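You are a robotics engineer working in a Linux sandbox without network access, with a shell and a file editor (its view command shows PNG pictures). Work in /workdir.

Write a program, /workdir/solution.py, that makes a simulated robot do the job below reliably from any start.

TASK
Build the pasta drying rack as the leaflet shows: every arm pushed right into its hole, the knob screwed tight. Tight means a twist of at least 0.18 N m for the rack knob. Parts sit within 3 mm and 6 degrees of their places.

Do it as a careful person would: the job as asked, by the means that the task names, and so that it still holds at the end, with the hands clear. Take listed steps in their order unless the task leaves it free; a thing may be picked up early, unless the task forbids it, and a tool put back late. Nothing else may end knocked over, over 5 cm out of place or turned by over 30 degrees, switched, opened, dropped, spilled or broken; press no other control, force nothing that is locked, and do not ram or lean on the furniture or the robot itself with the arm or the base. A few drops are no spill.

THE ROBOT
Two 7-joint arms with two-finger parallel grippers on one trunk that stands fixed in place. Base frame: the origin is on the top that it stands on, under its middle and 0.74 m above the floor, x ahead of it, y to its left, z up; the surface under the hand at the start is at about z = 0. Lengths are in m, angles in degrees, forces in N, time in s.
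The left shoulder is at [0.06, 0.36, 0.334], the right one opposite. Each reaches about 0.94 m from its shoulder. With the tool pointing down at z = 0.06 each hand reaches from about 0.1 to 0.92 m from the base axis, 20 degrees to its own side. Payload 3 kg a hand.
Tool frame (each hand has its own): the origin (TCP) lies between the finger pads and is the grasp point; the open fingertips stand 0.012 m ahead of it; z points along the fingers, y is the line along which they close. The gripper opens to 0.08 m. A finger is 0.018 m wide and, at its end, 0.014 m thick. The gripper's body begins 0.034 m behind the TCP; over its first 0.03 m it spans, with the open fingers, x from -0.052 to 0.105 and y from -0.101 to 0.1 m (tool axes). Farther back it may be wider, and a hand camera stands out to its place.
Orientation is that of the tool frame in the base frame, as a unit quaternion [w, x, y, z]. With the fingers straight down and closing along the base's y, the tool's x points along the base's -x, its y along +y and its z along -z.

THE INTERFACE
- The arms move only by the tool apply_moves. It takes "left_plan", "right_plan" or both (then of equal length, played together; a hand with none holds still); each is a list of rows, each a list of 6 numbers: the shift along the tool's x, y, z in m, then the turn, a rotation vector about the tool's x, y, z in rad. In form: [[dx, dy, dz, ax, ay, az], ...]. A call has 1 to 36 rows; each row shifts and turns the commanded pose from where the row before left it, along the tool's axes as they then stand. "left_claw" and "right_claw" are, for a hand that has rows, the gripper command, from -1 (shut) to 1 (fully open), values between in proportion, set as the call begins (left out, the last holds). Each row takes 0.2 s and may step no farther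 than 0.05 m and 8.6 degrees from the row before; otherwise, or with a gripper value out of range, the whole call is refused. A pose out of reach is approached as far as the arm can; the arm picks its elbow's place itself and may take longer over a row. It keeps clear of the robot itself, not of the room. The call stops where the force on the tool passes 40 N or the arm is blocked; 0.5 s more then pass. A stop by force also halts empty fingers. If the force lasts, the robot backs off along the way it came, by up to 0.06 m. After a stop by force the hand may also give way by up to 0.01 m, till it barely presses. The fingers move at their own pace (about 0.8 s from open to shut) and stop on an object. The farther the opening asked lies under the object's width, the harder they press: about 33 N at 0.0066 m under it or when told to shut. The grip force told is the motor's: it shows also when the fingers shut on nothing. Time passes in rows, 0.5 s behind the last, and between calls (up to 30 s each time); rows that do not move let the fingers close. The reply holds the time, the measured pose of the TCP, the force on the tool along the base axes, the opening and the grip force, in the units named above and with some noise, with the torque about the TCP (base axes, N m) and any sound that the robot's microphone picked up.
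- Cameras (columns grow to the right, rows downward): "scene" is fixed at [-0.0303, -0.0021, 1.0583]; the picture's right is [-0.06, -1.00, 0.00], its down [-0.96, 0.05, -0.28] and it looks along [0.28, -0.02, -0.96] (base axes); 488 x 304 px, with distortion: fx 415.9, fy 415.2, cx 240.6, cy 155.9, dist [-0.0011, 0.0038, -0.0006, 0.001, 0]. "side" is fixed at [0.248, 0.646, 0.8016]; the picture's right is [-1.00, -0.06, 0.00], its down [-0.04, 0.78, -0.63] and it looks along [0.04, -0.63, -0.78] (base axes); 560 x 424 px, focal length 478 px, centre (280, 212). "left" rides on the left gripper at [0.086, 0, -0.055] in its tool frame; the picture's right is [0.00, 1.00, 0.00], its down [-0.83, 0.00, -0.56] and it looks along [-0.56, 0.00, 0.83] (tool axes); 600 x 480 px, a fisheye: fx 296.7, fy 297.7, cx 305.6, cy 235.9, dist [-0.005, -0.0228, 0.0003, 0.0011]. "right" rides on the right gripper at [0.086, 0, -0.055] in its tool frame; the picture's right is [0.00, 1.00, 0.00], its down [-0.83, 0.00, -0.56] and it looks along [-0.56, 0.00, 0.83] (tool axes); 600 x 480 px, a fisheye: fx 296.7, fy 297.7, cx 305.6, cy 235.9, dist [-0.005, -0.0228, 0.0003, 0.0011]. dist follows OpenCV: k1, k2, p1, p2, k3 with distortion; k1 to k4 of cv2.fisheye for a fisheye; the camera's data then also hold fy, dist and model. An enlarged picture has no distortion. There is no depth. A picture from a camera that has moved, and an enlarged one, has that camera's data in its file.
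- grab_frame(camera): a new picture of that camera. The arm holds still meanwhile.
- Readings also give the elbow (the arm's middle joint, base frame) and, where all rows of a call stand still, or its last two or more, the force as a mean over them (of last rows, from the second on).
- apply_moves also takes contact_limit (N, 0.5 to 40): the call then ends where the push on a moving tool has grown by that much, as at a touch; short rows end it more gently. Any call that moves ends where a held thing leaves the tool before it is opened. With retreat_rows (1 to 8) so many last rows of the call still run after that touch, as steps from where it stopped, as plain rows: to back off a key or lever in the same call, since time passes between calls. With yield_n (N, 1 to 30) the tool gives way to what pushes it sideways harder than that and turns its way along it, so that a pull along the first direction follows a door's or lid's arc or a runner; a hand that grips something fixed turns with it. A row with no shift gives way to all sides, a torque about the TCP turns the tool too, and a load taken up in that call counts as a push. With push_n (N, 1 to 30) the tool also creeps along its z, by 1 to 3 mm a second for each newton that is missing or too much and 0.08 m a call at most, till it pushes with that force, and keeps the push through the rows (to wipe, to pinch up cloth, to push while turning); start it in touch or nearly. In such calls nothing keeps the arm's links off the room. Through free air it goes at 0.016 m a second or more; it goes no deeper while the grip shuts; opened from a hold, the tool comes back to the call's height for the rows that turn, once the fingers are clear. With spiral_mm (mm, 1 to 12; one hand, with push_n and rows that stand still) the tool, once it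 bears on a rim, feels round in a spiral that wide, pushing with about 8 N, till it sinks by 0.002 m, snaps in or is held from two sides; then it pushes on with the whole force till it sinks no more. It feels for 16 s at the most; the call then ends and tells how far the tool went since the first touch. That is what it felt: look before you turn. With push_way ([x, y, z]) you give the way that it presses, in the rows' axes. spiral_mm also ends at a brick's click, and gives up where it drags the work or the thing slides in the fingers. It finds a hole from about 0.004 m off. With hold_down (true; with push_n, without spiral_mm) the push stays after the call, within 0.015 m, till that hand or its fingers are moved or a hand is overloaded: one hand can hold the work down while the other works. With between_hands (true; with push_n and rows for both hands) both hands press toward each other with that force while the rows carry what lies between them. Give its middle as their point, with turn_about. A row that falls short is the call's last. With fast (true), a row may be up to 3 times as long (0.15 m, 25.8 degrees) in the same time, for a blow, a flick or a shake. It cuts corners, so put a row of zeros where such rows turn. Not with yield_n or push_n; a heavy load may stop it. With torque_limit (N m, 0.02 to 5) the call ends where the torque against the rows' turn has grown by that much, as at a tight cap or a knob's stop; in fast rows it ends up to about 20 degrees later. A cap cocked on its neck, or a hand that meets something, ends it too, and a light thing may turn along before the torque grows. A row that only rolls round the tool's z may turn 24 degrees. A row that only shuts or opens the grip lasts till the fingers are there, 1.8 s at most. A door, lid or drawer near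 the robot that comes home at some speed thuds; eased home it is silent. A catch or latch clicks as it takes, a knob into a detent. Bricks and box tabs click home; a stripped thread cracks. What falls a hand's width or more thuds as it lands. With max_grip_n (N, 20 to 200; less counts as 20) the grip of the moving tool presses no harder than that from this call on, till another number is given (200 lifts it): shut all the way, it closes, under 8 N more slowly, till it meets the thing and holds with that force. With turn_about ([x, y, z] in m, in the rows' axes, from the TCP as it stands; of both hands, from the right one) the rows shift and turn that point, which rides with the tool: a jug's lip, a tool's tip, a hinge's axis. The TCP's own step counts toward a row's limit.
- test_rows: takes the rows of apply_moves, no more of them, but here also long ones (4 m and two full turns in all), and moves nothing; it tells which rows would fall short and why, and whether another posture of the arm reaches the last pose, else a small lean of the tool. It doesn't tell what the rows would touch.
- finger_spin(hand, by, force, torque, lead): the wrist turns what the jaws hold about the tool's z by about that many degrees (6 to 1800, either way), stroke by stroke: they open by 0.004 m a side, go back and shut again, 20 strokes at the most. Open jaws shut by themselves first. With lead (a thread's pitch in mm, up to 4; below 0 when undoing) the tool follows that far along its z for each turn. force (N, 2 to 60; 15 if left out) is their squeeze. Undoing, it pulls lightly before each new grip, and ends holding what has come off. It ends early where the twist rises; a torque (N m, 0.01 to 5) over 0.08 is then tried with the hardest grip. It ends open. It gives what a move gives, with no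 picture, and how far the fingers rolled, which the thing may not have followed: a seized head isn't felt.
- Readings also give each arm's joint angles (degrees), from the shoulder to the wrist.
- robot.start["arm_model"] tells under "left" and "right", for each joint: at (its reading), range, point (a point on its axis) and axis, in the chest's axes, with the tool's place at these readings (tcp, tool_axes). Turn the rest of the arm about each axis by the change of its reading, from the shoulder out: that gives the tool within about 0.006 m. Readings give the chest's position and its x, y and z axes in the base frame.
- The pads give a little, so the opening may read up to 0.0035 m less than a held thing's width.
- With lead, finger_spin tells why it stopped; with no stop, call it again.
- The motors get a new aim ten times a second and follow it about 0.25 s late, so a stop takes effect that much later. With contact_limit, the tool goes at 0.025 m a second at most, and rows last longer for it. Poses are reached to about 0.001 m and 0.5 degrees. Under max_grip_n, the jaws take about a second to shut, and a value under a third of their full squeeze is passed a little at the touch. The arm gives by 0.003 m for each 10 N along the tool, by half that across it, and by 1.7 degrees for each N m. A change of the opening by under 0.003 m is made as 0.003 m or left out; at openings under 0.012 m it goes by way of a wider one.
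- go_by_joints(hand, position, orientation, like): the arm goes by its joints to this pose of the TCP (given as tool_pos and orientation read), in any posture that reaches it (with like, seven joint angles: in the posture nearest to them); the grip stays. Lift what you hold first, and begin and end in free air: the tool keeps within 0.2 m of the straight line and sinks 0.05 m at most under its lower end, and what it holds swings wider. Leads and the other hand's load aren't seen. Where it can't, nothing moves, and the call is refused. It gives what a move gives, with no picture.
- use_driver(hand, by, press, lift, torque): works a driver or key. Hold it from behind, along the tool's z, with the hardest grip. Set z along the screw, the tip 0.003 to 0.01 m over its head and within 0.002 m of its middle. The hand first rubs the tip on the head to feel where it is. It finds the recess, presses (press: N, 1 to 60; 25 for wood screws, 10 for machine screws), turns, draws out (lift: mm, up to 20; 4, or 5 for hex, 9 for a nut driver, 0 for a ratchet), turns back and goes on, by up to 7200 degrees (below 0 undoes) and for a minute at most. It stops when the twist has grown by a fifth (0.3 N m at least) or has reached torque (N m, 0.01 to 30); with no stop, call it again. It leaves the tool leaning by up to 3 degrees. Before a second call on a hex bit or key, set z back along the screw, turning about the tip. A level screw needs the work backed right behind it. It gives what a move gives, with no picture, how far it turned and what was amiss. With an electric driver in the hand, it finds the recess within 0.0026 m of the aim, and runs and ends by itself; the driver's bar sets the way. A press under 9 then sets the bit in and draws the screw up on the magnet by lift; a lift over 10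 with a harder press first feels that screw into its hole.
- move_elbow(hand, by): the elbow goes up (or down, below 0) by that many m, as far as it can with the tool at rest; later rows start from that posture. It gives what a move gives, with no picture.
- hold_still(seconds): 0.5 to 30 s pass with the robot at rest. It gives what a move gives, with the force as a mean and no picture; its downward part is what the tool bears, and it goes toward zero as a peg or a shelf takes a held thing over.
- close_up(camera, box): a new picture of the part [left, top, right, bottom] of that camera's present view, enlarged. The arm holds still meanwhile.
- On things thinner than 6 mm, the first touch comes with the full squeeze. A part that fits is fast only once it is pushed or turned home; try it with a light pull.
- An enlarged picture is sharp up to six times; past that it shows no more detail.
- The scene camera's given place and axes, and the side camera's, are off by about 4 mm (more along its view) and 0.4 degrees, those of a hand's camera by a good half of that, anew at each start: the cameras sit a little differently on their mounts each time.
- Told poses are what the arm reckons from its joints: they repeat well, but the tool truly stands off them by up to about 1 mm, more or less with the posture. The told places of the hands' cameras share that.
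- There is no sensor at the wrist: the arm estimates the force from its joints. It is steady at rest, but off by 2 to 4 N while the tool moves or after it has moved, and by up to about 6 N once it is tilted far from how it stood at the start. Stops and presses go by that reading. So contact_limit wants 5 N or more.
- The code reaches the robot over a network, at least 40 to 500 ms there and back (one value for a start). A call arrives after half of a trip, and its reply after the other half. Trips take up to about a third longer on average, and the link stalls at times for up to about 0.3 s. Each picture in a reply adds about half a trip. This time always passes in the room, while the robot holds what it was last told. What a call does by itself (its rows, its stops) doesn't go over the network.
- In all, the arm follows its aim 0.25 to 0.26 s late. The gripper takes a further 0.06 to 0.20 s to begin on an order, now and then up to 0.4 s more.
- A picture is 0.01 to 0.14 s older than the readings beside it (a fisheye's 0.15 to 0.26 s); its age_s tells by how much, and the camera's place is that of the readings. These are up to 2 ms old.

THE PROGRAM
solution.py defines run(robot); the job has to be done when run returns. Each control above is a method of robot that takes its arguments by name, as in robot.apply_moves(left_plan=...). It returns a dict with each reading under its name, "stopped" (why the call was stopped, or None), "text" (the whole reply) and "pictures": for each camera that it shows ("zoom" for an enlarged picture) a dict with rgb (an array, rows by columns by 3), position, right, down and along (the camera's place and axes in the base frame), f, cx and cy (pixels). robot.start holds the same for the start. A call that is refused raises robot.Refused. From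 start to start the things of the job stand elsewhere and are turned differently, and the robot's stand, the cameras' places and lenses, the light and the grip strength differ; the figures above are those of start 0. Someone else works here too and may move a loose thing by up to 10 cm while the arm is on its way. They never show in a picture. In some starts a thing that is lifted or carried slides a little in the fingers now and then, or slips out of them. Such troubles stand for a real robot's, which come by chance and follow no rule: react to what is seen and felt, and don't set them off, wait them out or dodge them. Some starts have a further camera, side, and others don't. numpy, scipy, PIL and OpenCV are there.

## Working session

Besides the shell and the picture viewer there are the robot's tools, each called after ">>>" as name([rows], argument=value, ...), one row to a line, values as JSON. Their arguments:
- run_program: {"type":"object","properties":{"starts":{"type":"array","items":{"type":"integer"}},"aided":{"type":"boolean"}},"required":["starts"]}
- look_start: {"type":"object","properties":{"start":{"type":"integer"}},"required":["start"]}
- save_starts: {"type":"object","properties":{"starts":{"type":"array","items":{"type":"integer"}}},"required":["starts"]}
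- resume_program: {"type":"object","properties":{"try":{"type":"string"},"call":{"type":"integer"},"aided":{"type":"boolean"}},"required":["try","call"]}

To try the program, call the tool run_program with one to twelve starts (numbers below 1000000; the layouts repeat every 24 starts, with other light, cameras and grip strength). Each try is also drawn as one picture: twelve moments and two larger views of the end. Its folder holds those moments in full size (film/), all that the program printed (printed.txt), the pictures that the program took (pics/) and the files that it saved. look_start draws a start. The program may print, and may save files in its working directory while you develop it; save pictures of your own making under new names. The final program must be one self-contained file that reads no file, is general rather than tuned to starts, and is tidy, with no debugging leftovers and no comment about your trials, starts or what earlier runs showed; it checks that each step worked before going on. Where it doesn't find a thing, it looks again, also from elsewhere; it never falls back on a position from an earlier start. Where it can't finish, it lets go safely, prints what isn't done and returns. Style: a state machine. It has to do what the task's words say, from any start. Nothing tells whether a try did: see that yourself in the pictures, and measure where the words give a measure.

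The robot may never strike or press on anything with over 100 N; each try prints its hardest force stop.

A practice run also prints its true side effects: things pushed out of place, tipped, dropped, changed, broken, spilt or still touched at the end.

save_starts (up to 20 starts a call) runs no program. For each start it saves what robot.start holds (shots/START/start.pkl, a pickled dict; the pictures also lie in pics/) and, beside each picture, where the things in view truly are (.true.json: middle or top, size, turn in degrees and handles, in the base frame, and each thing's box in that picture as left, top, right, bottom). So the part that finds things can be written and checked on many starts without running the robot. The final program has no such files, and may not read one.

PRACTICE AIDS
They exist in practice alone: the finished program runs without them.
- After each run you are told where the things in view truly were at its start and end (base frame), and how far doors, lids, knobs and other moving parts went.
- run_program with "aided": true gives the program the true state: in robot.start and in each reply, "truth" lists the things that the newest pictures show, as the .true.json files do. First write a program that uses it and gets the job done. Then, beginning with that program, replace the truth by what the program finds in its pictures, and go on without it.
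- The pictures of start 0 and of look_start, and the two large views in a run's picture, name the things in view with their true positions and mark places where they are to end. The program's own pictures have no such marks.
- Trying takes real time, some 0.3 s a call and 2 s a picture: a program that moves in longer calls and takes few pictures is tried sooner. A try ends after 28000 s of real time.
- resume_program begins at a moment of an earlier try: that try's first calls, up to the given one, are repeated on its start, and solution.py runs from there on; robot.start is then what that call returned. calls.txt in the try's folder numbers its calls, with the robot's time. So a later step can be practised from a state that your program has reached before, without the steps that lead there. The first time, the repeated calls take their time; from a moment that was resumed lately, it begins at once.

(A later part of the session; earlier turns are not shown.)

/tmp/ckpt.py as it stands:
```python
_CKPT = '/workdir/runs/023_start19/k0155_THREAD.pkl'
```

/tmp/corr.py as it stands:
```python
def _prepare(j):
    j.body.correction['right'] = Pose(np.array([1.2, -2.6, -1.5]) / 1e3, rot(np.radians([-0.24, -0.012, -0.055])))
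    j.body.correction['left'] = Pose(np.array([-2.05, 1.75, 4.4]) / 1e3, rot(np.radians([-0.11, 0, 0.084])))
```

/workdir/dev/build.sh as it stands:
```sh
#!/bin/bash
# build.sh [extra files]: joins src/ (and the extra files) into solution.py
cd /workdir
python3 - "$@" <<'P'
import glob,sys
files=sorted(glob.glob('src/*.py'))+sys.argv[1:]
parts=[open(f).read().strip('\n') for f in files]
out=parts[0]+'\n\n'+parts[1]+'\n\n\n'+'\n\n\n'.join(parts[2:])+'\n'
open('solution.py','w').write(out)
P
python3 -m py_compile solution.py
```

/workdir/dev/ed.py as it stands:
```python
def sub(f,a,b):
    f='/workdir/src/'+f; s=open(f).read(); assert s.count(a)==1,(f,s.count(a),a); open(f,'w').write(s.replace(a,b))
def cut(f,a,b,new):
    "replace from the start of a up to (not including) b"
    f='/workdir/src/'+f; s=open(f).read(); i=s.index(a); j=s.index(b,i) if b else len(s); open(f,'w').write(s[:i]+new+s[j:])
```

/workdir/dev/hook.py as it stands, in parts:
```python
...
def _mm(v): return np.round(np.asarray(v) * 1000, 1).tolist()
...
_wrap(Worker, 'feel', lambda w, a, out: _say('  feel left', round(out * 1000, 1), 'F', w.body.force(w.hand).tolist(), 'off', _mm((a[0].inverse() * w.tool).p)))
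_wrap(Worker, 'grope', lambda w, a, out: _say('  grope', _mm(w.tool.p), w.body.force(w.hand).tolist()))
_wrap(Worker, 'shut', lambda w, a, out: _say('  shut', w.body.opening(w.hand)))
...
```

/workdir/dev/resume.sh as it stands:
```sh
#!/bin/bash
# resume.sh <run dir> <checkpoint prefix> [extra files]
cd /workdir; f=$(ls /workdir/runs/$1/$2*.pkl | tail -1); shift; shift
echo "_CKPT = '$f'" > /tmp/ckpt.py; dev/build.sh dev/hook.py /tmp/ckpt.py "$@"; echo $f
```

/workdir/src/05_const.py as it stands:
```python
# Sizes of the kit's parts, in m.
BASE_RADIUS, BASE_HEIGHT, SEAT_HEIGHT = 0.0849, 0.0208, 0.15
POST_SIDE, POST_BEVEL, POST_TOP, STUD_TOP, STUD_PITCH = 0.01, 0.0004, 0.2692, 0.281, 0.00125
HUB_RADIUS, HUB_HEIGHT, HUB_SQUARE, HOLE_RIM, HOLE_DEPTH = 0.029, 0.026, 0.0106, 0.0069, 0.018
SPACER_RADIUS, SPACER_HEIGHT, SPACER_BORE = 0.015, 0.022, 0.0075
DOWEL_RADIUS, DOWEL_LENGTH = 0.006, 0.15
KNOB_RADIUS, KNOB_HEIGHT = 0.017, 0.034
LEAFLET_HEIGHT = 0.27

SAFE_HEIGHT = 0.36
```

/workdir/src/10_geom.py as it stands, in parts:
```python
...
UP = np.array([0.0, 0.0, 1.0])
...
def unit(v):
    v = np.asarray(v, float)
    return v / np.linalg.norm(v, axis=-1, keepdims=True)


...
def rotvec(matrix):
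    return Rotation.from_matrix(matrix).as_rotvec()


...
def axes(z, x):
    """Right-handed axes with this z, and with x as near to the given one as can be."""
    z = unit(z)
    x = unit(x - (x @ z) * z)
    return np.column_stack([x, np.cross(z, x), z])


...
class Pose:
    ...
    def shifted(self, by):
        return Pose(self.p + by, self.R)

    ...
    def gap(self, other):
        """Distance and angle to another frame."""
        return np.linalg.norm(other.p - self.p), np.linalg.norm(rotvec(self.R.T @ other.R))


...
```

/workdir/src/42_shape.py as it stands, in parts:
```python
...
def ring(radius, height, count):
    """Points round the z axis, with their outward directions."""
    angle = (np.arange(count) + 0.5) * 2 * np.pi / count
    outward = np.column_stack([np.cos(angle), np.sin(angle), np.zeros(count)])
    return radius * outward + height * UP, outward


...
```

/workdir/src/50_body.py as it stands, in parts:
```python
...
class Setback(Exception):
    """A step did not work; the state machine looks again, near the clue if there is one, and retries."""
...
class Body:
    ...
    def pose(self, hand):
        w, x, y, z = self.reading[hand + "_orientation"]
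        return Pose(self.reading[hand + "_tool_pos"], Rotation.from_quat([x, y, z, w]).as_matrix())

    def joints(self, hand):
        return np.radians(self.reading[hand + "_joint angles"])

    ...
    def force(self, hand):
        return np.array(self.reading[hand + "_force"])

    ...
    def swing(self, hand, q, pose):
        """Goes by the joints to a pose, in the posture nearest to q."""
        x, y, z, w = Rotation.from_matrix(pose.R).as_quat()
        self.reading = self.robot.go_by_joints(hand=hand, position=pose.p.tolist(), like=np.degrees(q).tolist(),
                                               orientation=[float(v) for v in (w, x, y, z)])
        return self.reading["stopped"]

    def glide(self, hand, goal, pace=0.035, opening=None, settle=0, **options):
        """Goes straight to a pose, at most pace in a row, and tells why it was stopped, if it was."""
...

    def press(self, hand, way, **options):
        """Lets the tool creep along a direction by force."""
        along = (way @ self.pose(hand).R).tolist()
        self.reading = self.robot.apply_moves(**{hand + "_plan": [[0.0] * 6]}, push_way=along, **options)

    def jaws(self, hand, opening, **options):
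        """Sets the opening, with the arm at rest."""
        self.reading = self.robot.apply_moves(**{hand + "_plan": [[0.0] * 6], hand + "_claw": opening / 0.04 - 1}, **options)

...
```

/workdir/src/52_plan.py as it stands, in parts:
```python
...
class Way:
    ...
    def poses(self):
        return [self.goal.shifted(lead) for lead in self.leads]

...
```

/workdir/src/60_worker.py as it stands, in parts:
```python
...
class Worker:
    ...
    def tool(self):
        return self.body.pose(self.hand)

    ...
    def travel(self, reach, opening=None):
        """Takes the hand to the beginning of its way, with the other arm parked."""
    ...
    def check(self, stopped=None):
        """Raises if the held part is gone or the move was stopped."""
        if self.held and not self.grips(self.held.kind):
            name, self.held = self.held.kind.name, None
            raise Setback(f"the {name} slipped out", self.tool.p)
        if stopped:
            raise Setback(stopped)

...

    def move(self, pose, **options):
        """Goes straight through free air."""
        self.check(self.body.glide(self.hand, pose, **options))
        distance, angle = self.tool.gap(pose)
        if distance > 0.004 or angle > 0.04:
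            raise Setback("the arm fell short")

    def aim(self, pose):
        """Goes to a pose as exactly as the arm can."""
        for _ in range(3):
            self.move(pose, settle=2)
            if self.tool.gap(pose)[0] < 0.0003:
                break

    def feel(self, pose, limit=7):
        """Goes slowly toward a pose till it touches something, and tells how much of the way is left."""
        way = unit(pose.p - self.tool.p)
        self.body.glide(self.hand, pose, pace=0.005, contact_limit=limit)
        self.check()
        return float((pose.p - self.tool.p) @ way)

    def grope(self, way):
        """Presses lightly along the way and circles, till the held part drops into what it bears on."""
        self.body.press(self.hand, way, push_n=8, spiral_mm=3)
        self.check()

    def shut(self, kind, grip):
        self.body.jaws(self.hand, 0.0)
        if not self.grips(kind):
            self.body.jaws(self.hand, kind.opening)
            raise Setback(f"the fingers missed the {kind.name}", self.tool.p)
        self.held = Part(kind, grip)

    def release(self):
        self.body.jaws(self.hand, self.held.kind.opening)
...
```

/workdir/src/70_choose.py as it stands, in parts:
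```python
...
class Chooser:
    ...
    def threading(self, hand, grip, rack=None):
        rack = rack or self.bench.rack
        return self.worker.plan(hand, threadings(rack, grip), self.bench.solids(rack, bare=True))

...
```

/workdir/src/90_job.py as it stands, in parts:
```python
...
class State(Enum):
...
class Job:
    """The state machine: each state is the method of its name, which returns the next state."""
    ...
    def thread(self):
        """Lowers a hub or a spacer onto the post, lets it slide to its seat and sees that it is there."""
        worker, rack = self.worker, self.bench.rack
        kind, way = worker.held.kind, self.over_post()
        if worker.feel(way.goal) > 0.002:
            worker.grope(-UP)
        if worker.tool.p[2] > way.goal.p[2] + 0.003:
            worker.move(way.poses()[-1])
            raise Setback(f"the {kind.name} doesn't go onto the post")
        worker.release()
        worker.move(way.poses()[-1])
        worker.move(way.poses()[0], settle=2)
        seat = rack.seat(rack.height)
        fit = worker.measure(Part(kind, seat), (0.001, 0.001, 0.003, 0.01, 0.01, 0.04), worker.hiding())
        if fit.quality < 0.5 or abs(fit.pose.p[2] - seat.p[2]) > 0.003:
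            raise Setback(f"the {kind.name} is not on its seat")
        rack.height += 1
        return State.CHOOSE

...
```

>>> resume_program(try="023_start19", call=155, aided=true)

```text
start 19: the program ran to its end; ended at 290 s after 14 calls; force stops 0; side effects: none; picture: runs/028_start19/film.png
truly, at the start (base frame, m): pasta rack stand middle [0.29, -0.016, 0.141], turned -179.0 degrees; green rack hub middle [0.146, 0.134, 0.013], turned 118.0 degrees; rack arm middle [0.39, 0.34, 0.024], turned 0.0 degrees; rack arm middle [0.396, -0.234, 0.024], turned 2.0 degrees; rack arm middle [0.39, 0.3, 0.024], turned 0.0 degrees; rack arm middle [0.397, -0.273, 0.024], turned 2.0 degrees; rack spacer middle [0.251, -0.23, 0.019], turned -111.0 degrees; white rack hub middle [0.248, 0.33, 0.021], turned -60.0 degrees; rack arm middle [0.39, 0.26, 0.024], turned 0.0 degrees; rack arm middle [0.398, -0.313, 0.024], turned 2.0 degrees; rack arm middle [0.39, 0.22, 0.024], turned 0.0 degrees; rack arm middle [0.4, -0.353, 0.024], turned 2.0 degrees; rack spacer middle [0.361, -0.192, 0.016], turned 17.0 degrees; red rack hub middle [0.248, 0.24, 0.021], turned -30.0 degrees; rack arm middle [0.39, 0.18, 0.024], turned 0.0 degrees; rack arm middle [0.401, -0.393, 0.024], turned 2.0 degrees
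truly, at the end (base frame, m): pasta rack stand middle [0.29, -0.016, 0.141], turned -179.0 degrees; green rack hub middle [0.289, -0.017, 0.163], turned 90.0 degrees; rack arm middle [0.39, 0.34, 0.024], turned 0.0 degrees; rack arm middle [0.396, -0.234, 0.024], turned 2.0 degrees; rack arm middle [0.39, 0.3, 0.024], turned 0.0 degrees; rack arm middle [0.397, -0.273, 0.024], turned 2.0 degrees; rack spacer middle [0.498, 0.467, 0.011], turned -6.0 degrees; white rack hub middle [0.248, 0.33, 0.021], turned -60.0 degrees; rack arm middle [0.39, 0.26, 0.024], turned 0.0 degrees; rack arm middle [0.398, -0.313, 0.024], turned 2.0 degrees; rack arm middle [0.39, 0.22, 0.024], turned 0.0 degrees; rack arm middle [0.4, -0.353, 0.024], turned 2.0 degrees; rack spacer middle [0.361, -0.192, 0.016], turned 17.0 degrees; red rack hub middle [0.248, 0.24, 0.021], turned -30.0 degrees; rack arm middle [0.39, 0.18, 0.024], turned 0.0 degrees; rack arm middle [0.401, -0.393, 0.024], turned 2.0 degrees
the arm fell short
```

```bash
cd /workdir && cut -c1-200 runs/028_start19/log.txt | tail -8; cat runs/028_start19/calls.txt | tail -5; sed -i 's/0.0849, 0.0208, 0.15/0.0849, 0.021, 0.15/' src/05_const.py
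```

```text
   17  258.2 c162   fit measure_grip q0.87 s0.98 p[290.3, -15.9, 348.4] d[-0.7, -0.4, 1.3] [-0.1, 0.4, 0.0] yaw0.7 true  rack hub [0.3, -0.9, 0.4] yaw 91.0 tilt 0
   17  258.2 c162   fit measure_grip q0.85 s0.98 p[290.3, -15.9, 348.4] d[-0.0, -0.0, 0.0] [0.0, 0.0, -0.8] yaw1.7 true  rack hub [0.3, -0.9, 0.4] yaw 91.0 tilt 0
   27  264.7 c166 STOP apply_moves stopped in row 6 (right hand): the force on the tool changed by as much as was asked
   27  266.8 c166   feel left 31.8 F [2.1, 0.2, 0.1] off [-0.3, 0.4, -31.8]
   62  286.7 c167   grope [289.2, -18.0, 247.1] [7.6, 4.5, 5.6]
   66  290.1 c169 SETBACK thread the arm fell short
   66  290.1 c169 RECOVER -> FINISH 
   66  290.1 c169 FINISH -> END 
165 264.7 s apply_moves
166 266.8 s apply_moves
167 286.7 s apply_moves
168 288.9 s apply_moves
169 290.1 s apply_moves
```

```bash
cd /workdir && cat > dev/t_trk.py <<'P'
def _prepare(j):
    def thread(self):
        w, rack, b = self.worker, self.bench.rack, self.body
        w.travel(self.chooser.threading(w.hand, w.held.pose)); h = w.hand
        cmd = [w.tool.shifted(0.03 * UP)]
        b.swing(h, b.joints(h), cmd[0])
        def go(d, n, settle=0, **o):
            step = (np.array(d) / 1000 @ cmd[0].R / n).tolist() + [0, 0, 0]
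            b.reading = self.robot.apply_moves(**{h + '_plan': [step] * n + [[0.0] * 6] * settle}, **o)
            cmd[0] = cmd[0].shifted(np.array(d) / 1000)
            print(d, n, settle, list(o), _mm(w.tool.p - cmd[0].p), np.degrees(rotvec(w.tool.R @ cmd[0].R.T)).round(2).tolist(), b.force(h).tolist())
        go((0, 0, 0), 1); go((0, 0, 0), 3)
        go((0, 0, -40), 2); go((0, 0, 0), 3); go((0, 0, -15), 4, contact_limit=7); go((0, 0, -15), 8); go((0, 0, 0), 3); go((0, 0, 70), 3, 2)
        go((30, 0, 0), 2, 2); go((-30, 0, -40), 2, 2); go((0, 0, -15), 4, contact_limit=7); go((0, 0, -15), 4, contact_limit=7)
        for d in [(0.5, 0, 0), (0.5, 0, 0), (0.5, 0, 0), (-0.5, 0, 0), (-0.5, 0, 0), (-0.5, 0, 0), (0, 0.5, 0), (0, 0.5, 0), (0, -0.5, 0), (0, -0.5, 0)]: go(d, 1)
        return State.END
    Job.thread = thread
P
dev/resume.sh 023_start19 k0155 dev/t_trk.py
```

```text
/workdir/runs/023_start19/k0155_THREAD.pkl
```

>>> resume_program(try="023_start19", call=155)

```text
start 19: the program ran to its end; ended at 288 s after 27 calls; force stops 0; side effects: rack hub0 is still touched; picture: runs/029_start19/film.png
truly, at the start (base frame, m): pasta rack stand middle [0.29, -0.016, 0.141], turned -179.0 degrees; green rack hub middle [0.146, 0.134, 0.013], turned 118.0 degrees; rack arm middle [0.39, 0.34, 0.024], turned 0.0 degrees; rack arm middle [0.396, -0.234, 0.024], turned 2.0 degrees; rack arm middle [0.39, 0.3, 0.024], turned 0.0 degrees; rack arm middle [0.397, -0.273, 0.024], turned 2.0 degrees; rack spacer middle [0.251, -0.23, 0.019], turned -111.0 degrees; white rack hub middle [0.248, 0.33, 0.021], turned -60.0 degrees; rack arm middle [0.39, 0.26, 0.024], turned 0.0 degrees; rack arm middle [0.398, -0.313, 0.024], turned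 2.0 degrees; rack arm middle [0.39, 0.22, 0.024], turned 0.0 degrees; rack arm middle [0.4, -0.353, 0.024], turned 2.0 degrees; rack spacer middle [0.361, -0.192, 0.016], turned 17.0 degrees; red rack hub middle [0.248, 0.24, 0.021], turned -30.0 degrees; rack arm middle [0.39, 0.18, 0.024], turned 0.0 degrees; rack arm middle [0.401, -0.393, 0.024], turned 2.0 degrees
truly, at the end (base frame, m): pasta rack stand middle [0.29, -0.016, 0.141], turned -179.0 degrees; green rack hub middle [0.291, -0.016, 0.309], turned 91.0 degrees; rack arm middle [0.39, 0.34, 0.024], turned 0.0 degrees; rack arm middle [0.396, -0.234, 0.024], turned 2.0 degrees; rack arm middle [0.39, 0.3, 0.024], turned 0.0 degrees; rack arm middle [0.397, -0.273, 0.024], turned 2.0 degrees; rack spacer middle [0.498, 0.467, 0.011], turned -6.0 degrees; white rack hub middle [0.248, 0.33, 0.021], turned -60.0 degrees; rack arm middle [0.39, 0.26, 0.024], turned 0.0 degrees; rack arm middle [0.398, -0.313, 0.024], turned 2.0 degrees; rack arm middle [0.39, 0.22, 0.024], turned 0.0 degrees; rack arm middle [0.4, -0.353, 0.024], turned 2.0 degrees; rack spacer middle [0.361, -0.192, 0.016], turned 17.0 degrees; red rack hub middle [0.248, 0.24, 0.021], turned -30.0 degrees; rack arm middle [0.39, 0.18, 0.024], turned 0.0 degrees; rack arm middle [0.401, -0.393, 0.024], turned 2.0 degrees
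(0, 0, 0) 1 0 [] [0.5, 0.0, 0.0] [-0.16, -0.0, 0.0] [2.7, 0.1, -0.1]
(0, 0, 0) 3 0 [] [0.5, 0.0, 0.0] [-0.16, -0.0, 0.0] [2.6, 0.1, -0.3]
(0, 0, -40) 2 0 [] [0.6, 0.5, 0.2] [0.0, -0.16, -0.0] [2.6, -0.2, 1.8]
(0, 0, 0) 3 0 [] [0.5, 0.4, 0.4] [-0.0, -0.0, 0.08] [2.2, -0.3, 1.4]
(0, 0, -15) 4 0 ['contact_limit'] [0.9, 0.3, -0.1] [-0.16, -0.0, 0.0] [0.4, -1.4, -0.9]
(0, 0, -15) 8 0 [] [0.9, 0.4, -0.4] [-0.16, -0.0, 0.0] [2.1, -0.4, 1.2]
(0, 0, 0) 3 0 [] [0.9, 0.4, -0.3] [-0.0, -0.0, 0.08] [2.0, -0.1, 0.9]
(0, 0, 70) 3 2 [] [0.6, 0.1, 0.2] [-0.16, -0.0, 0.0] [1.4, -0.1, 0.0]
(30, 0, 0) 2 2 [] [0.3, -0.2, -0.1] [0.0, -0.16, -0.0] [0.9, 0.2, -1.1]
(-30, 0, -40) 2 2 [] [0.3, 0.0, -0.1] [0.0, 0.0, 0.0] [3.5, 2.6, -2.2]
(0, 0, -15) 4 0 ['contact_limit'] [0.5, 0.3, -0.2] [-0.16, -0.0, 0.0] [2.4, 0.8, -0.3]
(0, 0, -15) 4 0 ['contact_limit'] [0.6, 0.2, 0.5] [-0.0, -0.0, 0.08] [1.7, 0.2, 0.3]
(0.5, 0, 0) 1 0 [] [0.1, 0.2, 0.4] [-0.16, -0.01, 0.08] [1.5, 0.3, 0.2]
(0.5, 0, 0) 1 0 [] [0.4, 0.3, 0.1] [-0.16, -0.0, 0.0] [1.1, -0.1, -0.3]
(0.5, 0, 0) 1 0 [] [-0.1, 0.3, 0.1] [0.0, 0.0, 0.0] [1.1, 0.0, -0.3]
(-0.5, 0, 0) 1 0 [] [0.4, 0.3, 0.1] [-0.16, -0.01, 0.08] [1.2, -0.2, -0.1]
(-0.5, 0, 0) 1 0 [] [0.9, 0.3, 0.1] [0.0, 0.0, 0.0] [1.2, -0.2, -0.2]
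(-0.5, 0, 0) 1 0 [] [0.5, 0.2, 0.1] [0.0, -0.16, 0.08] [0.9, 0.2, -0.1]
(0, 0.5, 0) 1 0 [] [0.6, -0.3, 0.0] [-0.16, -0.01, 0.08] [1.1, 0.1, -0.2]
(0, 0.5, 0) 1 0 [] [0.4, 0.0, -0.1] [-0.16, -0.01, 0.08] [0.7, 0.2, -0.4]
(0, -0.5, 0) 1 0 [] [0.5, 0.4, -0.1] [-0.0, -0.0, 0.08] [0.7, 0.2, -0.5]
(0, -0.5, 0) 1 0 [] [0.5, 0.2, 0.8] [0.0, 0.0, 0.0] [0.3, 0.5, -1.1]
```

```bash
cd /workdir && ./py - <<'P'
from ed import *
cut('60_worker.py','    def grope(','    def shut(','''    def grope(self, way):
        """Presses lightly along the way and circles ever wider; tells whether the held part dropped in."""
        start, across = self.tool.p, axes(way, self.tool.y)
        self.body.nudge(self.hand, [0.0025 * way])
        for radius in (0.001, 0.0015, 0.002, 0.0025):
            circle = ring(radius, 0, 12)[0] @ across.T
            self.check(self.body.nudge(self.hand, [*circle, circle[0], np.zeros(3)]))
            if (self.tool.p - start) @ way > 0.0015:
                return True
        self.body.nudge(self.hand, [-0.0025 * way])
        return False

''')
cut('50_body.py','    def press(','    def jaws(','''    def nudge(self, hand, offsets):
        """Passes small offsets from where the tool is told to be, so that a push that it has is kept."""
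        steps = np.diff([np.zeros(3), *offsets], axis=0) @ self.pose(hand).R
        self.reading = self.robot.apply_moves(**{hand + "_plan": [[*step.tolist(), 0, 0, 0] for step in steps]})
        return self.reading["stopped"]

''')
cut('60_worker.py','    def move(','    def aim(','''    def move(self, pose, **options):
        """Goes straight through free air."""
        for _ in range(2):
            self.check(self.body.glide(self.hand, pose, **options))
            distance, angle = self.tool.gap(pose)
            if distance < 0.003 and angle < 0.04:
                return
        raise Setback("the arm fell short")

''')
cut('60_worker.py','    def aim(','    def feel(','''    def aim(self, pose):
        """Goes to a pose as exactly as the arm can."""
        self.move(pose, settle=1)
        if self.tool.gap(pose)[0] > 0.0005:
            self.move(pose, settle=1)

''')
cut('90_job.py','''        if worker.feel(way.goal) > 0.002:
            worker.grope(-UP)''','''            worker.move(way.poses()[-1])
            raise Setback(f"the {kind.name} doesn't''','''        if not worker.work_in(way.goal):
''')
sub('60_worker.py','    def shut(','''    def work_in(self, goal, slack=0.002, limit=7):
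        """Feels its way to a pose, past the rims that the held part catches on; tells whether it got there."""
        way = unit(goal.p - self.tool.p)
        for _ in range(3):
            if (left := self.feel(goal, limit)) < slack:
                return True
            if not self.grope(way):
                return False
            goal = self.tool.shifted(((goal.p - self.tool.p) @ way) * way)
        return False

    def shut(''')
sub('60_worker.py','if (left := self.feel(goal, limit)) < slack:','if self.feel(goal, limit) < slack:')
P
sed -i "s/_say('  grope', _mm/_say('  grope', out, _mm/" dev/hook.py; dev/resume.sh 023_start19 k0155 /tmp/corr.py
```

```text
/workdir/runs/023_start19/k0155_THREAD.pkl
```

>>> resume_program(try="023_start19", call=155, aided=true)

```text
start 19: the program ran to its end; ended at 386 s after 89 calls; force stops 0; side effects: none; picture: runs/030_start19/film.png
truly, at the start (base frame, m): pasta rack stand middle [0.29, -0.016, 0.141], turned -179.0 degrees; green rack hub middle [0.146, 0.134, 0.013], turned 118.0 degrees; rack arm middle [0.39, 0.34, 0.024], turned 0.0 degrees; rack arm middle [0.396, -0.234, 0.024], turned 2.0 degrees; rack arm middle [0.39, 0.3, 0.024], turned 0.0 degrees; rack arm middle [0.397, -0.273, 0.024], turned 2.0 degrees; rack spacer middle [0.251, -0.23, 0.019], turned -111.0 degrees; white rack hub middle [0.248, 0.33, 0.021], turned -60.0 degrees; rack arm middle [0.39, 0.26, 0.024], turned 0.0 degrees; rack arm middle [0.398, -0.313, 0.024], turned 2.0 degrees; rack arm middle [0.39, 0.22, 0.024], turned 0.0 degrees; rack arm middle [0.4, -0.353, 0.024], turned 2.0 degrees; rack spacer middle [0.361, -0.192, 0.016], turned 17.0 degrees; red rack hub middle [0.248, 0.24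, 0.021], turned -30.0 degrees; rack arm middle [0.39, 0.18, 0.024], turned 0.0 degrees; rack arm middle [0.401, -0.393, 0.024], turned 2.0 degrees
truly, at the end (base frame, m): pasta rack stand middle [0.29, -0.016, 0.141], turned -179.0 degrees; green rack hub middle [0.289, -0.017, 0.163], turned 92.0 degrees; rack arm middle [0.39, 0.34, 0.024], turned 0.0 degrees; rack arm middle [0.158, -0.182, 0.006], turned -10.0 degrees; rack arm middle [0.39, 0.3, 0.024], turned 0.0 degrees; rack arm middle [0.397, -0.274, 0.024], turned 2.0 degrees; rack spacer middle [0.498, 0.467, 0.011], turned -6.0 degrees; white rack hub middle [0.248, 0.33, 0.021], turned -60.0 degrees; rack arm middle [0.39, 0.26, 0.024], turned 0.0 degrees; rack arm middle [0.398, -0.314, 0.024], turned 2.0 degrees; rack arm middle [0.39, 0.22, 0.024], turned 0.0 degrees; rack arm middle [0.4, -0.354, 0.024], turned 2.0 degrees; rack spacer middle [0.361, -0.192, 0.016], turned 17.0 degrees; red rack hub middle [0.248, 0.24, 0.021], turned -30.0 degrees; rack arm middle [0.293, -0.104, 0.16], turned -88.0 degrees; rack arm middle [0.401, -0.394, 0.024], turned 2.0 degrees
out 0.0016517625629401955
out 0.0016794051362807455
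the arm is not in its hole
```

```bash
cd /workdir && ls runs | tail -8 && wc -l src/*.py && grep -v "fit calib\|fit post_b\|fit <list" runs/030_start19/log.txt | cut -c1-220 | tail -80
```

```text
023_start19
024_start19
025_start19
026_start19
027_start19
028_start19
029_start19
030_start19
    9 src/00_head.py
   10 src/05_const.py
   99 src/10_geom.py
  127 src/20_arm.py
  124 src/30_space.py
  109 src/40_camera.py
  124 src/42_shape.py
  131 src/44_fit.py
  110 src/46_kit.py
  150 src/48_find.py
  106 src/50_body.py
  147 src/52_plan.py
   56 src/54_bench.py
  179 src/60_worker.py
  116 src/70_choose.py
  267 src/90_job.py
 1864 total
   15  258.1 c159   at right 0.96 [290.0, -16.7, 359.1] dq 0.0
   18  258.1 c161   fit measure_stand q0.83 s1.00 p[290.2, -16.6, -0.0] d[0.0, -0.0, 0.2] [0.0, 0.0, 0.0] yaw0.7 true ack stand [0.2, -0.6, -141.0] yaw -179.0 tilt 0
   20  258.1 c162   fit measure_grip q0.88 s0.98 p[290.3, -15.9, 349.1] d[-0.8, -0.3, 1.2] [-0.1, 0.4, 0.0] yaw0.7 true  rack hub [0.3, -0.9, 0.1] yaw 91.0 tilt 0
   21  258.1 c162   fit measure_grip q0.84 s0.99 p[290.3, -15.9, 349.1] d[-0.0, 0.0, 0.0] [0.0, 0.0, -0.8] yaw1.7 true  rack hub [0.3, -0.9, 0.1] yaw 91.0 tilt 0
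   32  265.6 c165   feel left 0.1 F [0.5, -0.5, -1.7] off [0.0, -0.2, -0.1]
   34  265.6 c166 SOUND heard: thud
   38  269.8 c169   fit measure q0.90 s0.90 p[290.6, -16.7, 163.2] d[0.4, 0.0, 0.2] [0.0, -0.0, 0.1] yaw0.8 true  rack hub [0.6, 0.3, 0.2] yaw 90.0 tilt 0
   38  269.8 c169 THREAD -> CHOOSE 
   40  269.8 c169 CHOOSE -> PICK arm [389.7, 140.6, 22.6] left INSERT (0, 1) score 0.79 q[21.0, 4.0, 12.0, 157.0, -3.0, 19.0, 36.0]
   52  281.6 c174   at left 0.75 [389.1, 141.2, 102.2] dq 3.0
   54  281.6 c175   fit measure q0.91 s1.00 p[389.4, 140.2, 24.1] d[1.5, -0.4, 0.3] [-0.0, 0.1, -0.0] yaw-179.8 true rack arm [-0.6, -39.8, 0.1] yaw 0.0 tilt 0
   58  285.6 c177   feel left 0.7 F [0.4, 0.1, 2.0] off [-0.2, -0.3, -0.7]
   60  286.8 c178   shut 0.0105
   65  288.8 c180   fit measure_grip q0.86 s0.92 p[388.5, 140.5, 98.2] d[-0.1, 0.2, -0.3] [-0.0, 0.6, -0.1] yaw0.3 true rack arm [-1.5, -39.5, 74.2] yaw 0.0 tilt 0
   65  288.8 c180 PICK -> INSERT 
   74  293.8 c182   at left 0.49 [348.3, 94.7, 296.4] dq 1.0
   76  293.8 c183   fit measure q0.76 s0.94 p[290.0, -16.9, 163.1] d[-0.2, -0.1, 0.2] [-0.1, -0.0, -0.5] yaw0.2 true  rack hub [-0.0, 0.1, 0.1] yaw 90.0 tilt 0
   81  296.2 c185   fit measure_grip q0.82 s0.91 p[288.3, 92.8, 203.1] d[-0.1, -0.7, 0.5] [-0.0, -0.2, -0.2] yaw100.2 true  rack hub [-1.7, 109.8, 40.1] yaw 90.0 tilt 0
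   91  300.4 c189 STOP apply_moves stopped in row 6 (left hand): the force on the tool changed by as much as was asked
   91  302.7 c189   feel left 3.0 F [0.5, 1.3, 0.6] off [3.0, -0.3, 0.5]
   99  307.3 c193   fit measure q0.54 s0.90 p[289.9, -16.7, 162.5] d[-0.3, 0.1, -0.5] [-0.1, -0.0, 0.0] yaw0.8 true  rack hub [-0.1, -0.7, -1.5] yaw 91.0 tilt 2
  100  307.3 c194   fit measure q0.83 s0.85 p[290.2, 71.0, 160.6] d[-2.4, 0.5, 1.9] [-0.9, -1.1, 0.0] yaw90.4 true  rack hub [0.2, 87.0, -3.4] yaw 91.0 tilt 2
  100  307.3 c194 INSERT -> CHOOSE 
  102  307.3 c194 CHOOSE -> PICK arm [387.9, 181.0, 20.7] left INSERT (0, 3) score 0.59 q[-15.0, 2.0, 43.0, 161.0, -4.0, 18.0, -148.0]
  110  314.5 c196   at left 0.41 [387.6, 181.0, 100.4] dq 10.0
  112  314.5 c197   fit measure q0.97 s1.00 p[390.2, 179.9, 24.1] d[3.4, 1.1, 2.2] [-0.2, 0.2, 0.0] yaw0.5 true rack arm [0.2, -0.1, 0.1] yaw 0.0 tilt 0
  117  318.7 c199   feel left -0.6 F [1.6, -0.2, 1.8] off [0.3, 0.2, 0.6]
  119  320.1 c200   shut 0.0105
  126  322.3 c202   fit measure_grip q0.89 s0.92 p[390.1, 180.3, 100.1] d[0.1, 0.0, -0.1] [0.0, 0.1, 0.1] yaw137.3 true rack arm [0.1, 0.3, 0.1] yaw 0.0 tilt 1
  126  322.3 c202 PICK -> INSERT 
  137  328.5 c205   at left 0.43 [232.0, -127.8, 295.7] dq 1.0
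  138  328.5 c206   fit measure q0.55 s0.87 p[289.4, -15.8, 163.7] d[-0.8, 0.9, 0.8] [-0.0, 0.0, -0.1] yaw0.6 true  rack hub [-0.6, 0.2, -0.3] yaw 91.0 tilt 2
  144  330.9 c208   fit measure_grip q0.82 s0.91 p[289.4, -125.3, 203.0] d[0.0, 0.7, 0.4] [-0.0, -0.4, 0.1] yaw-60.4 true rack arm [-0.6, -0.3, -0.0] yaw -90.0 tilt 1
  154  335.8 c211   feel left 2.1 F [0.2, -6.5, -1.2] off [2.1, -0.3, -1.0]
  165  342.1 c216   fit measure q0.70 s0.89 p[289.5, -15.8, 163.0] d[-0.7, 1.0, 0.1] [0.0, 0.0, -0.2] yaw0.5 true  rack hub [-0.5, 0.2, 0.0] yaw 91.0 tilt 0
  167  342.1 c217   fit measure q0.74 s0.84 p[290.2, -103.5, 162.2] d[-1.6, 0.1, 1.6] [-0.3, -1.2, -0.0] yaw-88.3 true rack arm [-0.8, -0.5, 2.2] yaw -89.0 tilt 2
  167  342.1 c217 INSERT -> CHOOSE 
  167  342.1 c217 CHOOSE -> PICK arm [396.1, -234.2, 23.6] right INSERT (0, 2) score 0.62 q[-9.0, -1.0, 30.0, 164.0, 2.0, 17.0, 17.0]
  185  355.9 c222   at right 0.40 [395.5, -234.3, 102.1] dq 1.0
  186  355.9 c223   fit measure q0.93 s1.00 p[396.3, -233.7, 24.3] d[0.7, 0.5, -0.3] [-0.4, 0.5, 0.0] yaw1.5 true rack arm [0.3, 0.3, 0.3] yaw 2.0 tilt 0
  191  360.2 c225   feel left -0.1 F [0.9, 2.4, 0.9] off [-0.1, -0.7, 0.1]
  193  361.6 c226   shut 0.0105
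  200  363.9 c228   fit measure_grip q0.90 s0.91 p[395.8, -234.1, 99.2] d[0.3, -1.2, 0.3] [0.0, 0.2, 0.1] yaw1.7 true rack arm [-0.2, -0.1, 0.2] yaw 2.0 tilt 1
  200  363.9 c228 PICK -> INSERT 
  216  372.2 c232   at right 0.52 [180.3, 42.5, 297.8] dq 2.0
  218  372.2 c233   fit measure q0.83 s0.88 p[290.8, -16.8, 162.5] d[0.5, -0.0, -0.4] [0.1, -0.0, -0.5] yaw0.2 true  rack hub [0.8, -0.8, -0.5] yaw 91.0 tilt 0
  223  374.7 c235   fit measure_grip q0.78 s0.92 p[181.3, -17.9, 202.7] d[-0.2, 0.2, -0.5] [0.0, -0.1, 0.0] yaw155.6 true rack arm [0.3, 0.1, 0.7] yaw 0.0 tilt 0
  232  378.9 c239 STOP apply_moves stopped in row 4 (right hand): the force on the tool changed by as much as was asked
  232  380.5 c239   feel left 18.6 F [0.3, -0.4, 1.7] off [18.5, -1.4, 0.0]
  239  384.9 c243   fit measure q0.85 s0.87 p[290.1, -17.1, 162.8] d[-0.1, -0.3, -0.1] [0.1, -0.0, 0.6] yaw1.4 true  rack hub [1.1, -0.1, -0.2] yaw 92.0 tilt 0
  240  384.9 c244   fit measure q0.18 s0.84 p[203.6, -16.8, 162.3] d[-0.2, 0.3, 1.2] [-0.4, -0.5, -0.0] yaw-172.8 true  rack hub [-85.4, 0.2, -0.7] yaw 92.0 tilt 0
  240  384.9 c244 SETBACK insert the arm is not in its hole
  240  384.9 c244 RECOVER -> FINISH 
  240  384.9 c244 FINISH -> END 
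```

```bash
cd /workdir && cat src/00_head.py src/05_const.py src/10_geom.py src/50_body.py
```

```text
"""Builds the pasta drying rack."""

from enum import Enum, auto
from functools import cached_property

import cv2
import numpy as np
from scipy.optimize import least_squares
from scipy.spatial.transform import Rotation
# Sizes of the kit's parts, in m.
BASE_RADIUS, BASE_HEIGHT, SEAT_HEIGHT = 0.0849, 0.021, 0.15
POST_SIDE, POST_BEVEL, POST_TOP, STUD_TOP, STUD_PITCH = 0.01, 0.0004, 0.2692, 0.281, 0.00125
HUB_RADIUS, HUB_HEIGHT, HUB_SQUARE, HOLE_RIM, HOLE_DEPTH = 0.029, 0.026, 0.0106, 0.0069, 0.018
SPACER_RADIUS, SPACER_HEIGHT, SPACER_BORE = 0.015, 0.022, 0.0075
DOWEL_RADIUS, DOWEL_LENGTH = 0.006, 0.15
KNOB_RADIUS, KNOB_HEIGHT = 0.017, 0.034
LEAFLET_HEIGHT = 0.27

SAFE_HEIGHT = 0.36
# ---------------------------------------------------------------- geometry

UP = np.array([0.0, 0.0, 1.0])
HANDS = ("left", "right")


def other_hand(hand):
    return HANDS[1 - HANDS.index(hand)]


def unit(v):
    v = np.asarray(v, float)
    return v / np.linalg.norm(v, axis=-1, keepdims=True)


def rot(vector):
    """Rotation matrix of a rotation vector."""
    return Rotation.from_rotvec(vector).as_matrix()


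def rotvec(matrix):
    return Rotation.from_matrix(matrix).as_rotvec()


def heading(angle):
    """Level unit vector at this angle from the base's x."""
    return np.array([np.cos(angle), np.sin(angle), 0.0])


def bearing(v):
    return float(np.arctan2(v[1], v[0]))


def wrap(angle, period=2 * np.pi):
    return (angle + period / 2) % period - period / 2


def between(a, b):
    """Angle between two directions."""
    return float(np.arccos(np.clip(unit(a) @ unit(b), -1, 1)))


def flat(v):
    return np.array([v[0], v[1], 0.0])


def axes(z, x):
    """Right-handed axes with this z, and with x as near to the given one as can be."""
    z = unit(z)
    x = unit(x - (x @ z) * z)
    return np.column_stack([x, np.cross(z, x), z])


def ball(centre, radius):
    """Points that span a ball."""
    return centre + radius * np.vstack([np.eye(3), -np.eye(3)])


class Pose:
    """A rigid frame: origin p and axes R."""

    def __init__(self, p=(0, 0, 0), R=None):
        self.p = np.array(p, float)
        self.R = np.eye(3) if R is None else np.array(R, float)

    x = property(lambda self: self.R[:, 0])
    y = property(lambda self: self.R[:, 1])
    z = property(lambda self: self.R[:, 2])

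    def __mul__(self, other):
        return Pose(self.p + self.R @ other.p, self.R @ other.R)

    def __call__(self, points):
        return self.p + np.asarray(points, float) @ self.R.T

    def inverse(self):
        return Pose(-self.R.T @ self.p, self.R.T)

    def shifted(self, by):
        return Pose(self.p + by, self.R)

    def turned(self, vector, about=None):
        """This frame turned by a rotation vector (outer axes) about a point."""
        turn = rot(vector)
        about = self.p if about is None else about
        return Pose(about + turn @ (self.p - about), turn @ self.R)

    def toward(self, other, share):
        return Pose(self.p + share * (other.p - self.p), rot(share * rotvec(other.R @ self.R.T)) @ self.R)

    def gap(self, other):
        """Distance and angle to another frame."""
        return np.linalg.norm(other.p - self.p), np.linalg.norm(rotvec(self.R.T @ other.R))


def pointing_down(position, facing, lean=0.0):
    """Tool pose whose camera looks toward the bearing 'facing'; lean tips the fingers that way."""
    ahead = heading(facing)
    return Pose(position, axes(np.sin(lean) * ahead - np.cos(lean) * UP, -np.cos(lean) * ahead - np.sin(lean) * UP))
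# ---------------------------------------------------------------- the robot


class Setback(Exception):
    """A step did not work; the state machine looks again, near the clue if there is one, and retries."""

    def __init__(self, why, clue=None):
        super().__init__(why)
        self.clue = clue


class StandLost(Setback):
    """The stand has to be found anew."""


class Body:
    """The robot's controls in terms of poses."""

    def __init__(self, robot):
        self.robot, self.reading = robot, robot.start
        chest = Pose(robot.start["chest position"], np.array(robot.start["chest axes"]).T)
        self.arms = {hand: ArmModel(robot.start["arm_model"][hand], chest) for hand in HANDS}
        self.lens = {name: Picture(data) for name, data in robot.start["pictures"].items()}
        self.mount = {hand: self.pose(hand).inverse() * self.lens[hand].told for hand in HANDS}
        self.correction = {name: Pose() for name in self.lens}

    def pose(self, hand):
        w, x, y, z = self.reading[hand + "_orientation"]
        return Pose(self.reading[hand + "_tool_pos"], Rotation.from_quat([x, y, z, w]).as_matrix())

    def joints(self, hand):
        return np.radians(self.reading[hand + "_joint angles"])

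    def opening(self, hand):
        return self.reading[hand + "_width"]

    def force(self, hand):
        return np.array(self.reading[hand + "_force"])

    def rest(self, seconds=0.5):
        self.reading = self.robot.hold_still(seconds=seconds)

    def swing(self, hand, q, pose):
        """Goes by the joints to a pose, in the posture nearest to q."""
        x, y, z, w = Rotation.from_matrix(pose.R).as_quat()
        self.reading = self.robot.go_by_joints(hand=hand, position=pose.p.tolist(), like=np.degrees(q).tolist(),
                                               orientation=[float(v) for v in (w, x, y, z)])
        return self.reading["stopped"]

    def glide(self, hand, goal, pace=0.035, opening=None, settle=0, **options):
        """Goes straight to a pose, at most pace in a row, and tells why it was stopped, if it was."""
        here = self.pose(hand)
        distance, angle = here.gap(goal)
        count = int(max(distance / pace, angle / 0.13)) + 1
        poses = [here.toward(goal, k / count) for k in range(count + 1)]
        steps = [a.inverse() * b for a, b in zip(poses, poses[1:])]
        rows = [[*step.p.tolist(), *rotvec(step.R).tolist()] for step in steps] + [[0.0] * 6] * settle
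        if opening is not None:
            options[hand + "_claw"] = opening / 0.04 - 1
        for first in range(0, len(rows), 36):
            self.reading = self.robot.apply_moves(**{hand + "_plan": rows[first:first + 36]}, **options)
            if self.reading["stopped"]:
                break
        return self.reading["stopped"]

    def nudge(self, hand, offsets):
        """Passes small offsets from where the tool is told to be, so that a push that it has is kept."""
        steps = np.diff([np.zeros(3), *offsets], axis=0) @ self.pose(hand).R
        self.reading = self.robot.apply_moves(**{hand + "_plan": [[*step.tolist(), 0, 0, 0] for step in steps]})
        return self.reading["stopped"]

    def jaws(self, hand, opening, **options):
        """Sets the opening, with the arm at rest."""
        self.reading = self.robot.apply_moves(**{hand + "_plan": [[0.0] * 6], hand + "_claw": opening / 0.04 - 1}, **options)

    def camera(self, name, tool=None):
        """A camera's frame; for a hand's camera, with the tool as it stands or at the given pose."""
        told = (tool or self.pose(name)) * self.mount[name] if name in HANDS else self.lens[name].told
        return told * self.correction[name]

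    def look(self, name, points=None):
        """A picture from a camera, enlarged round the points if any are given."""
        lens = self.lens[name]
        if points is None and name in HANDS:
            return Picture(self.robot.grab_frame(camera=name)["pictures"][name], self.correction[name], self.solids(name))
        low, high = np.zeros(2), lens.size
        if points is not None:
            pixels = lens.project(points, self.camera(name))
            half = np.clip(np.ptp(pixels, axis=0).max() / 2, 50, lens.size.min() / 2)
            middle = np.clip((pixels.min(0) + pixels.max(0)) / 2, half, lens.size - half)
            low, high = middle - half, middle + half
        reply = self.robot.close_up(camera=name, box=[int(v) for v in (*low, *high)])
        return Picture(reply["pictures"]["zoom"], self.correction[name], self.solids(name))

    def solids(self, camera=None):
        """The robot's own parts, as they may block the view of this camera."""
        balls, boxes = [], []
        for hand in HANDS:
            tool, arm = self.pose(hand), self.arms[hand]
            centres, radii = arm.spheres(self.joints(hand), finger_spheres(self.opening(hand)))
            keep = np.ones(len(radii), bool)
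            if hand == camera:
                keep[len(arm.link):len(arm.link) + len(arm.hand)] = False
                boxes.append((tool * Pose((0, 0, -0.07)), np.array([0.0235, 0.102, 0.036])))
            balls += [(c, c, r) for c, r in zip(centres[0, keep], radii[keep])]
        return Obstacles(rods=balls, boxes=boxes)
```

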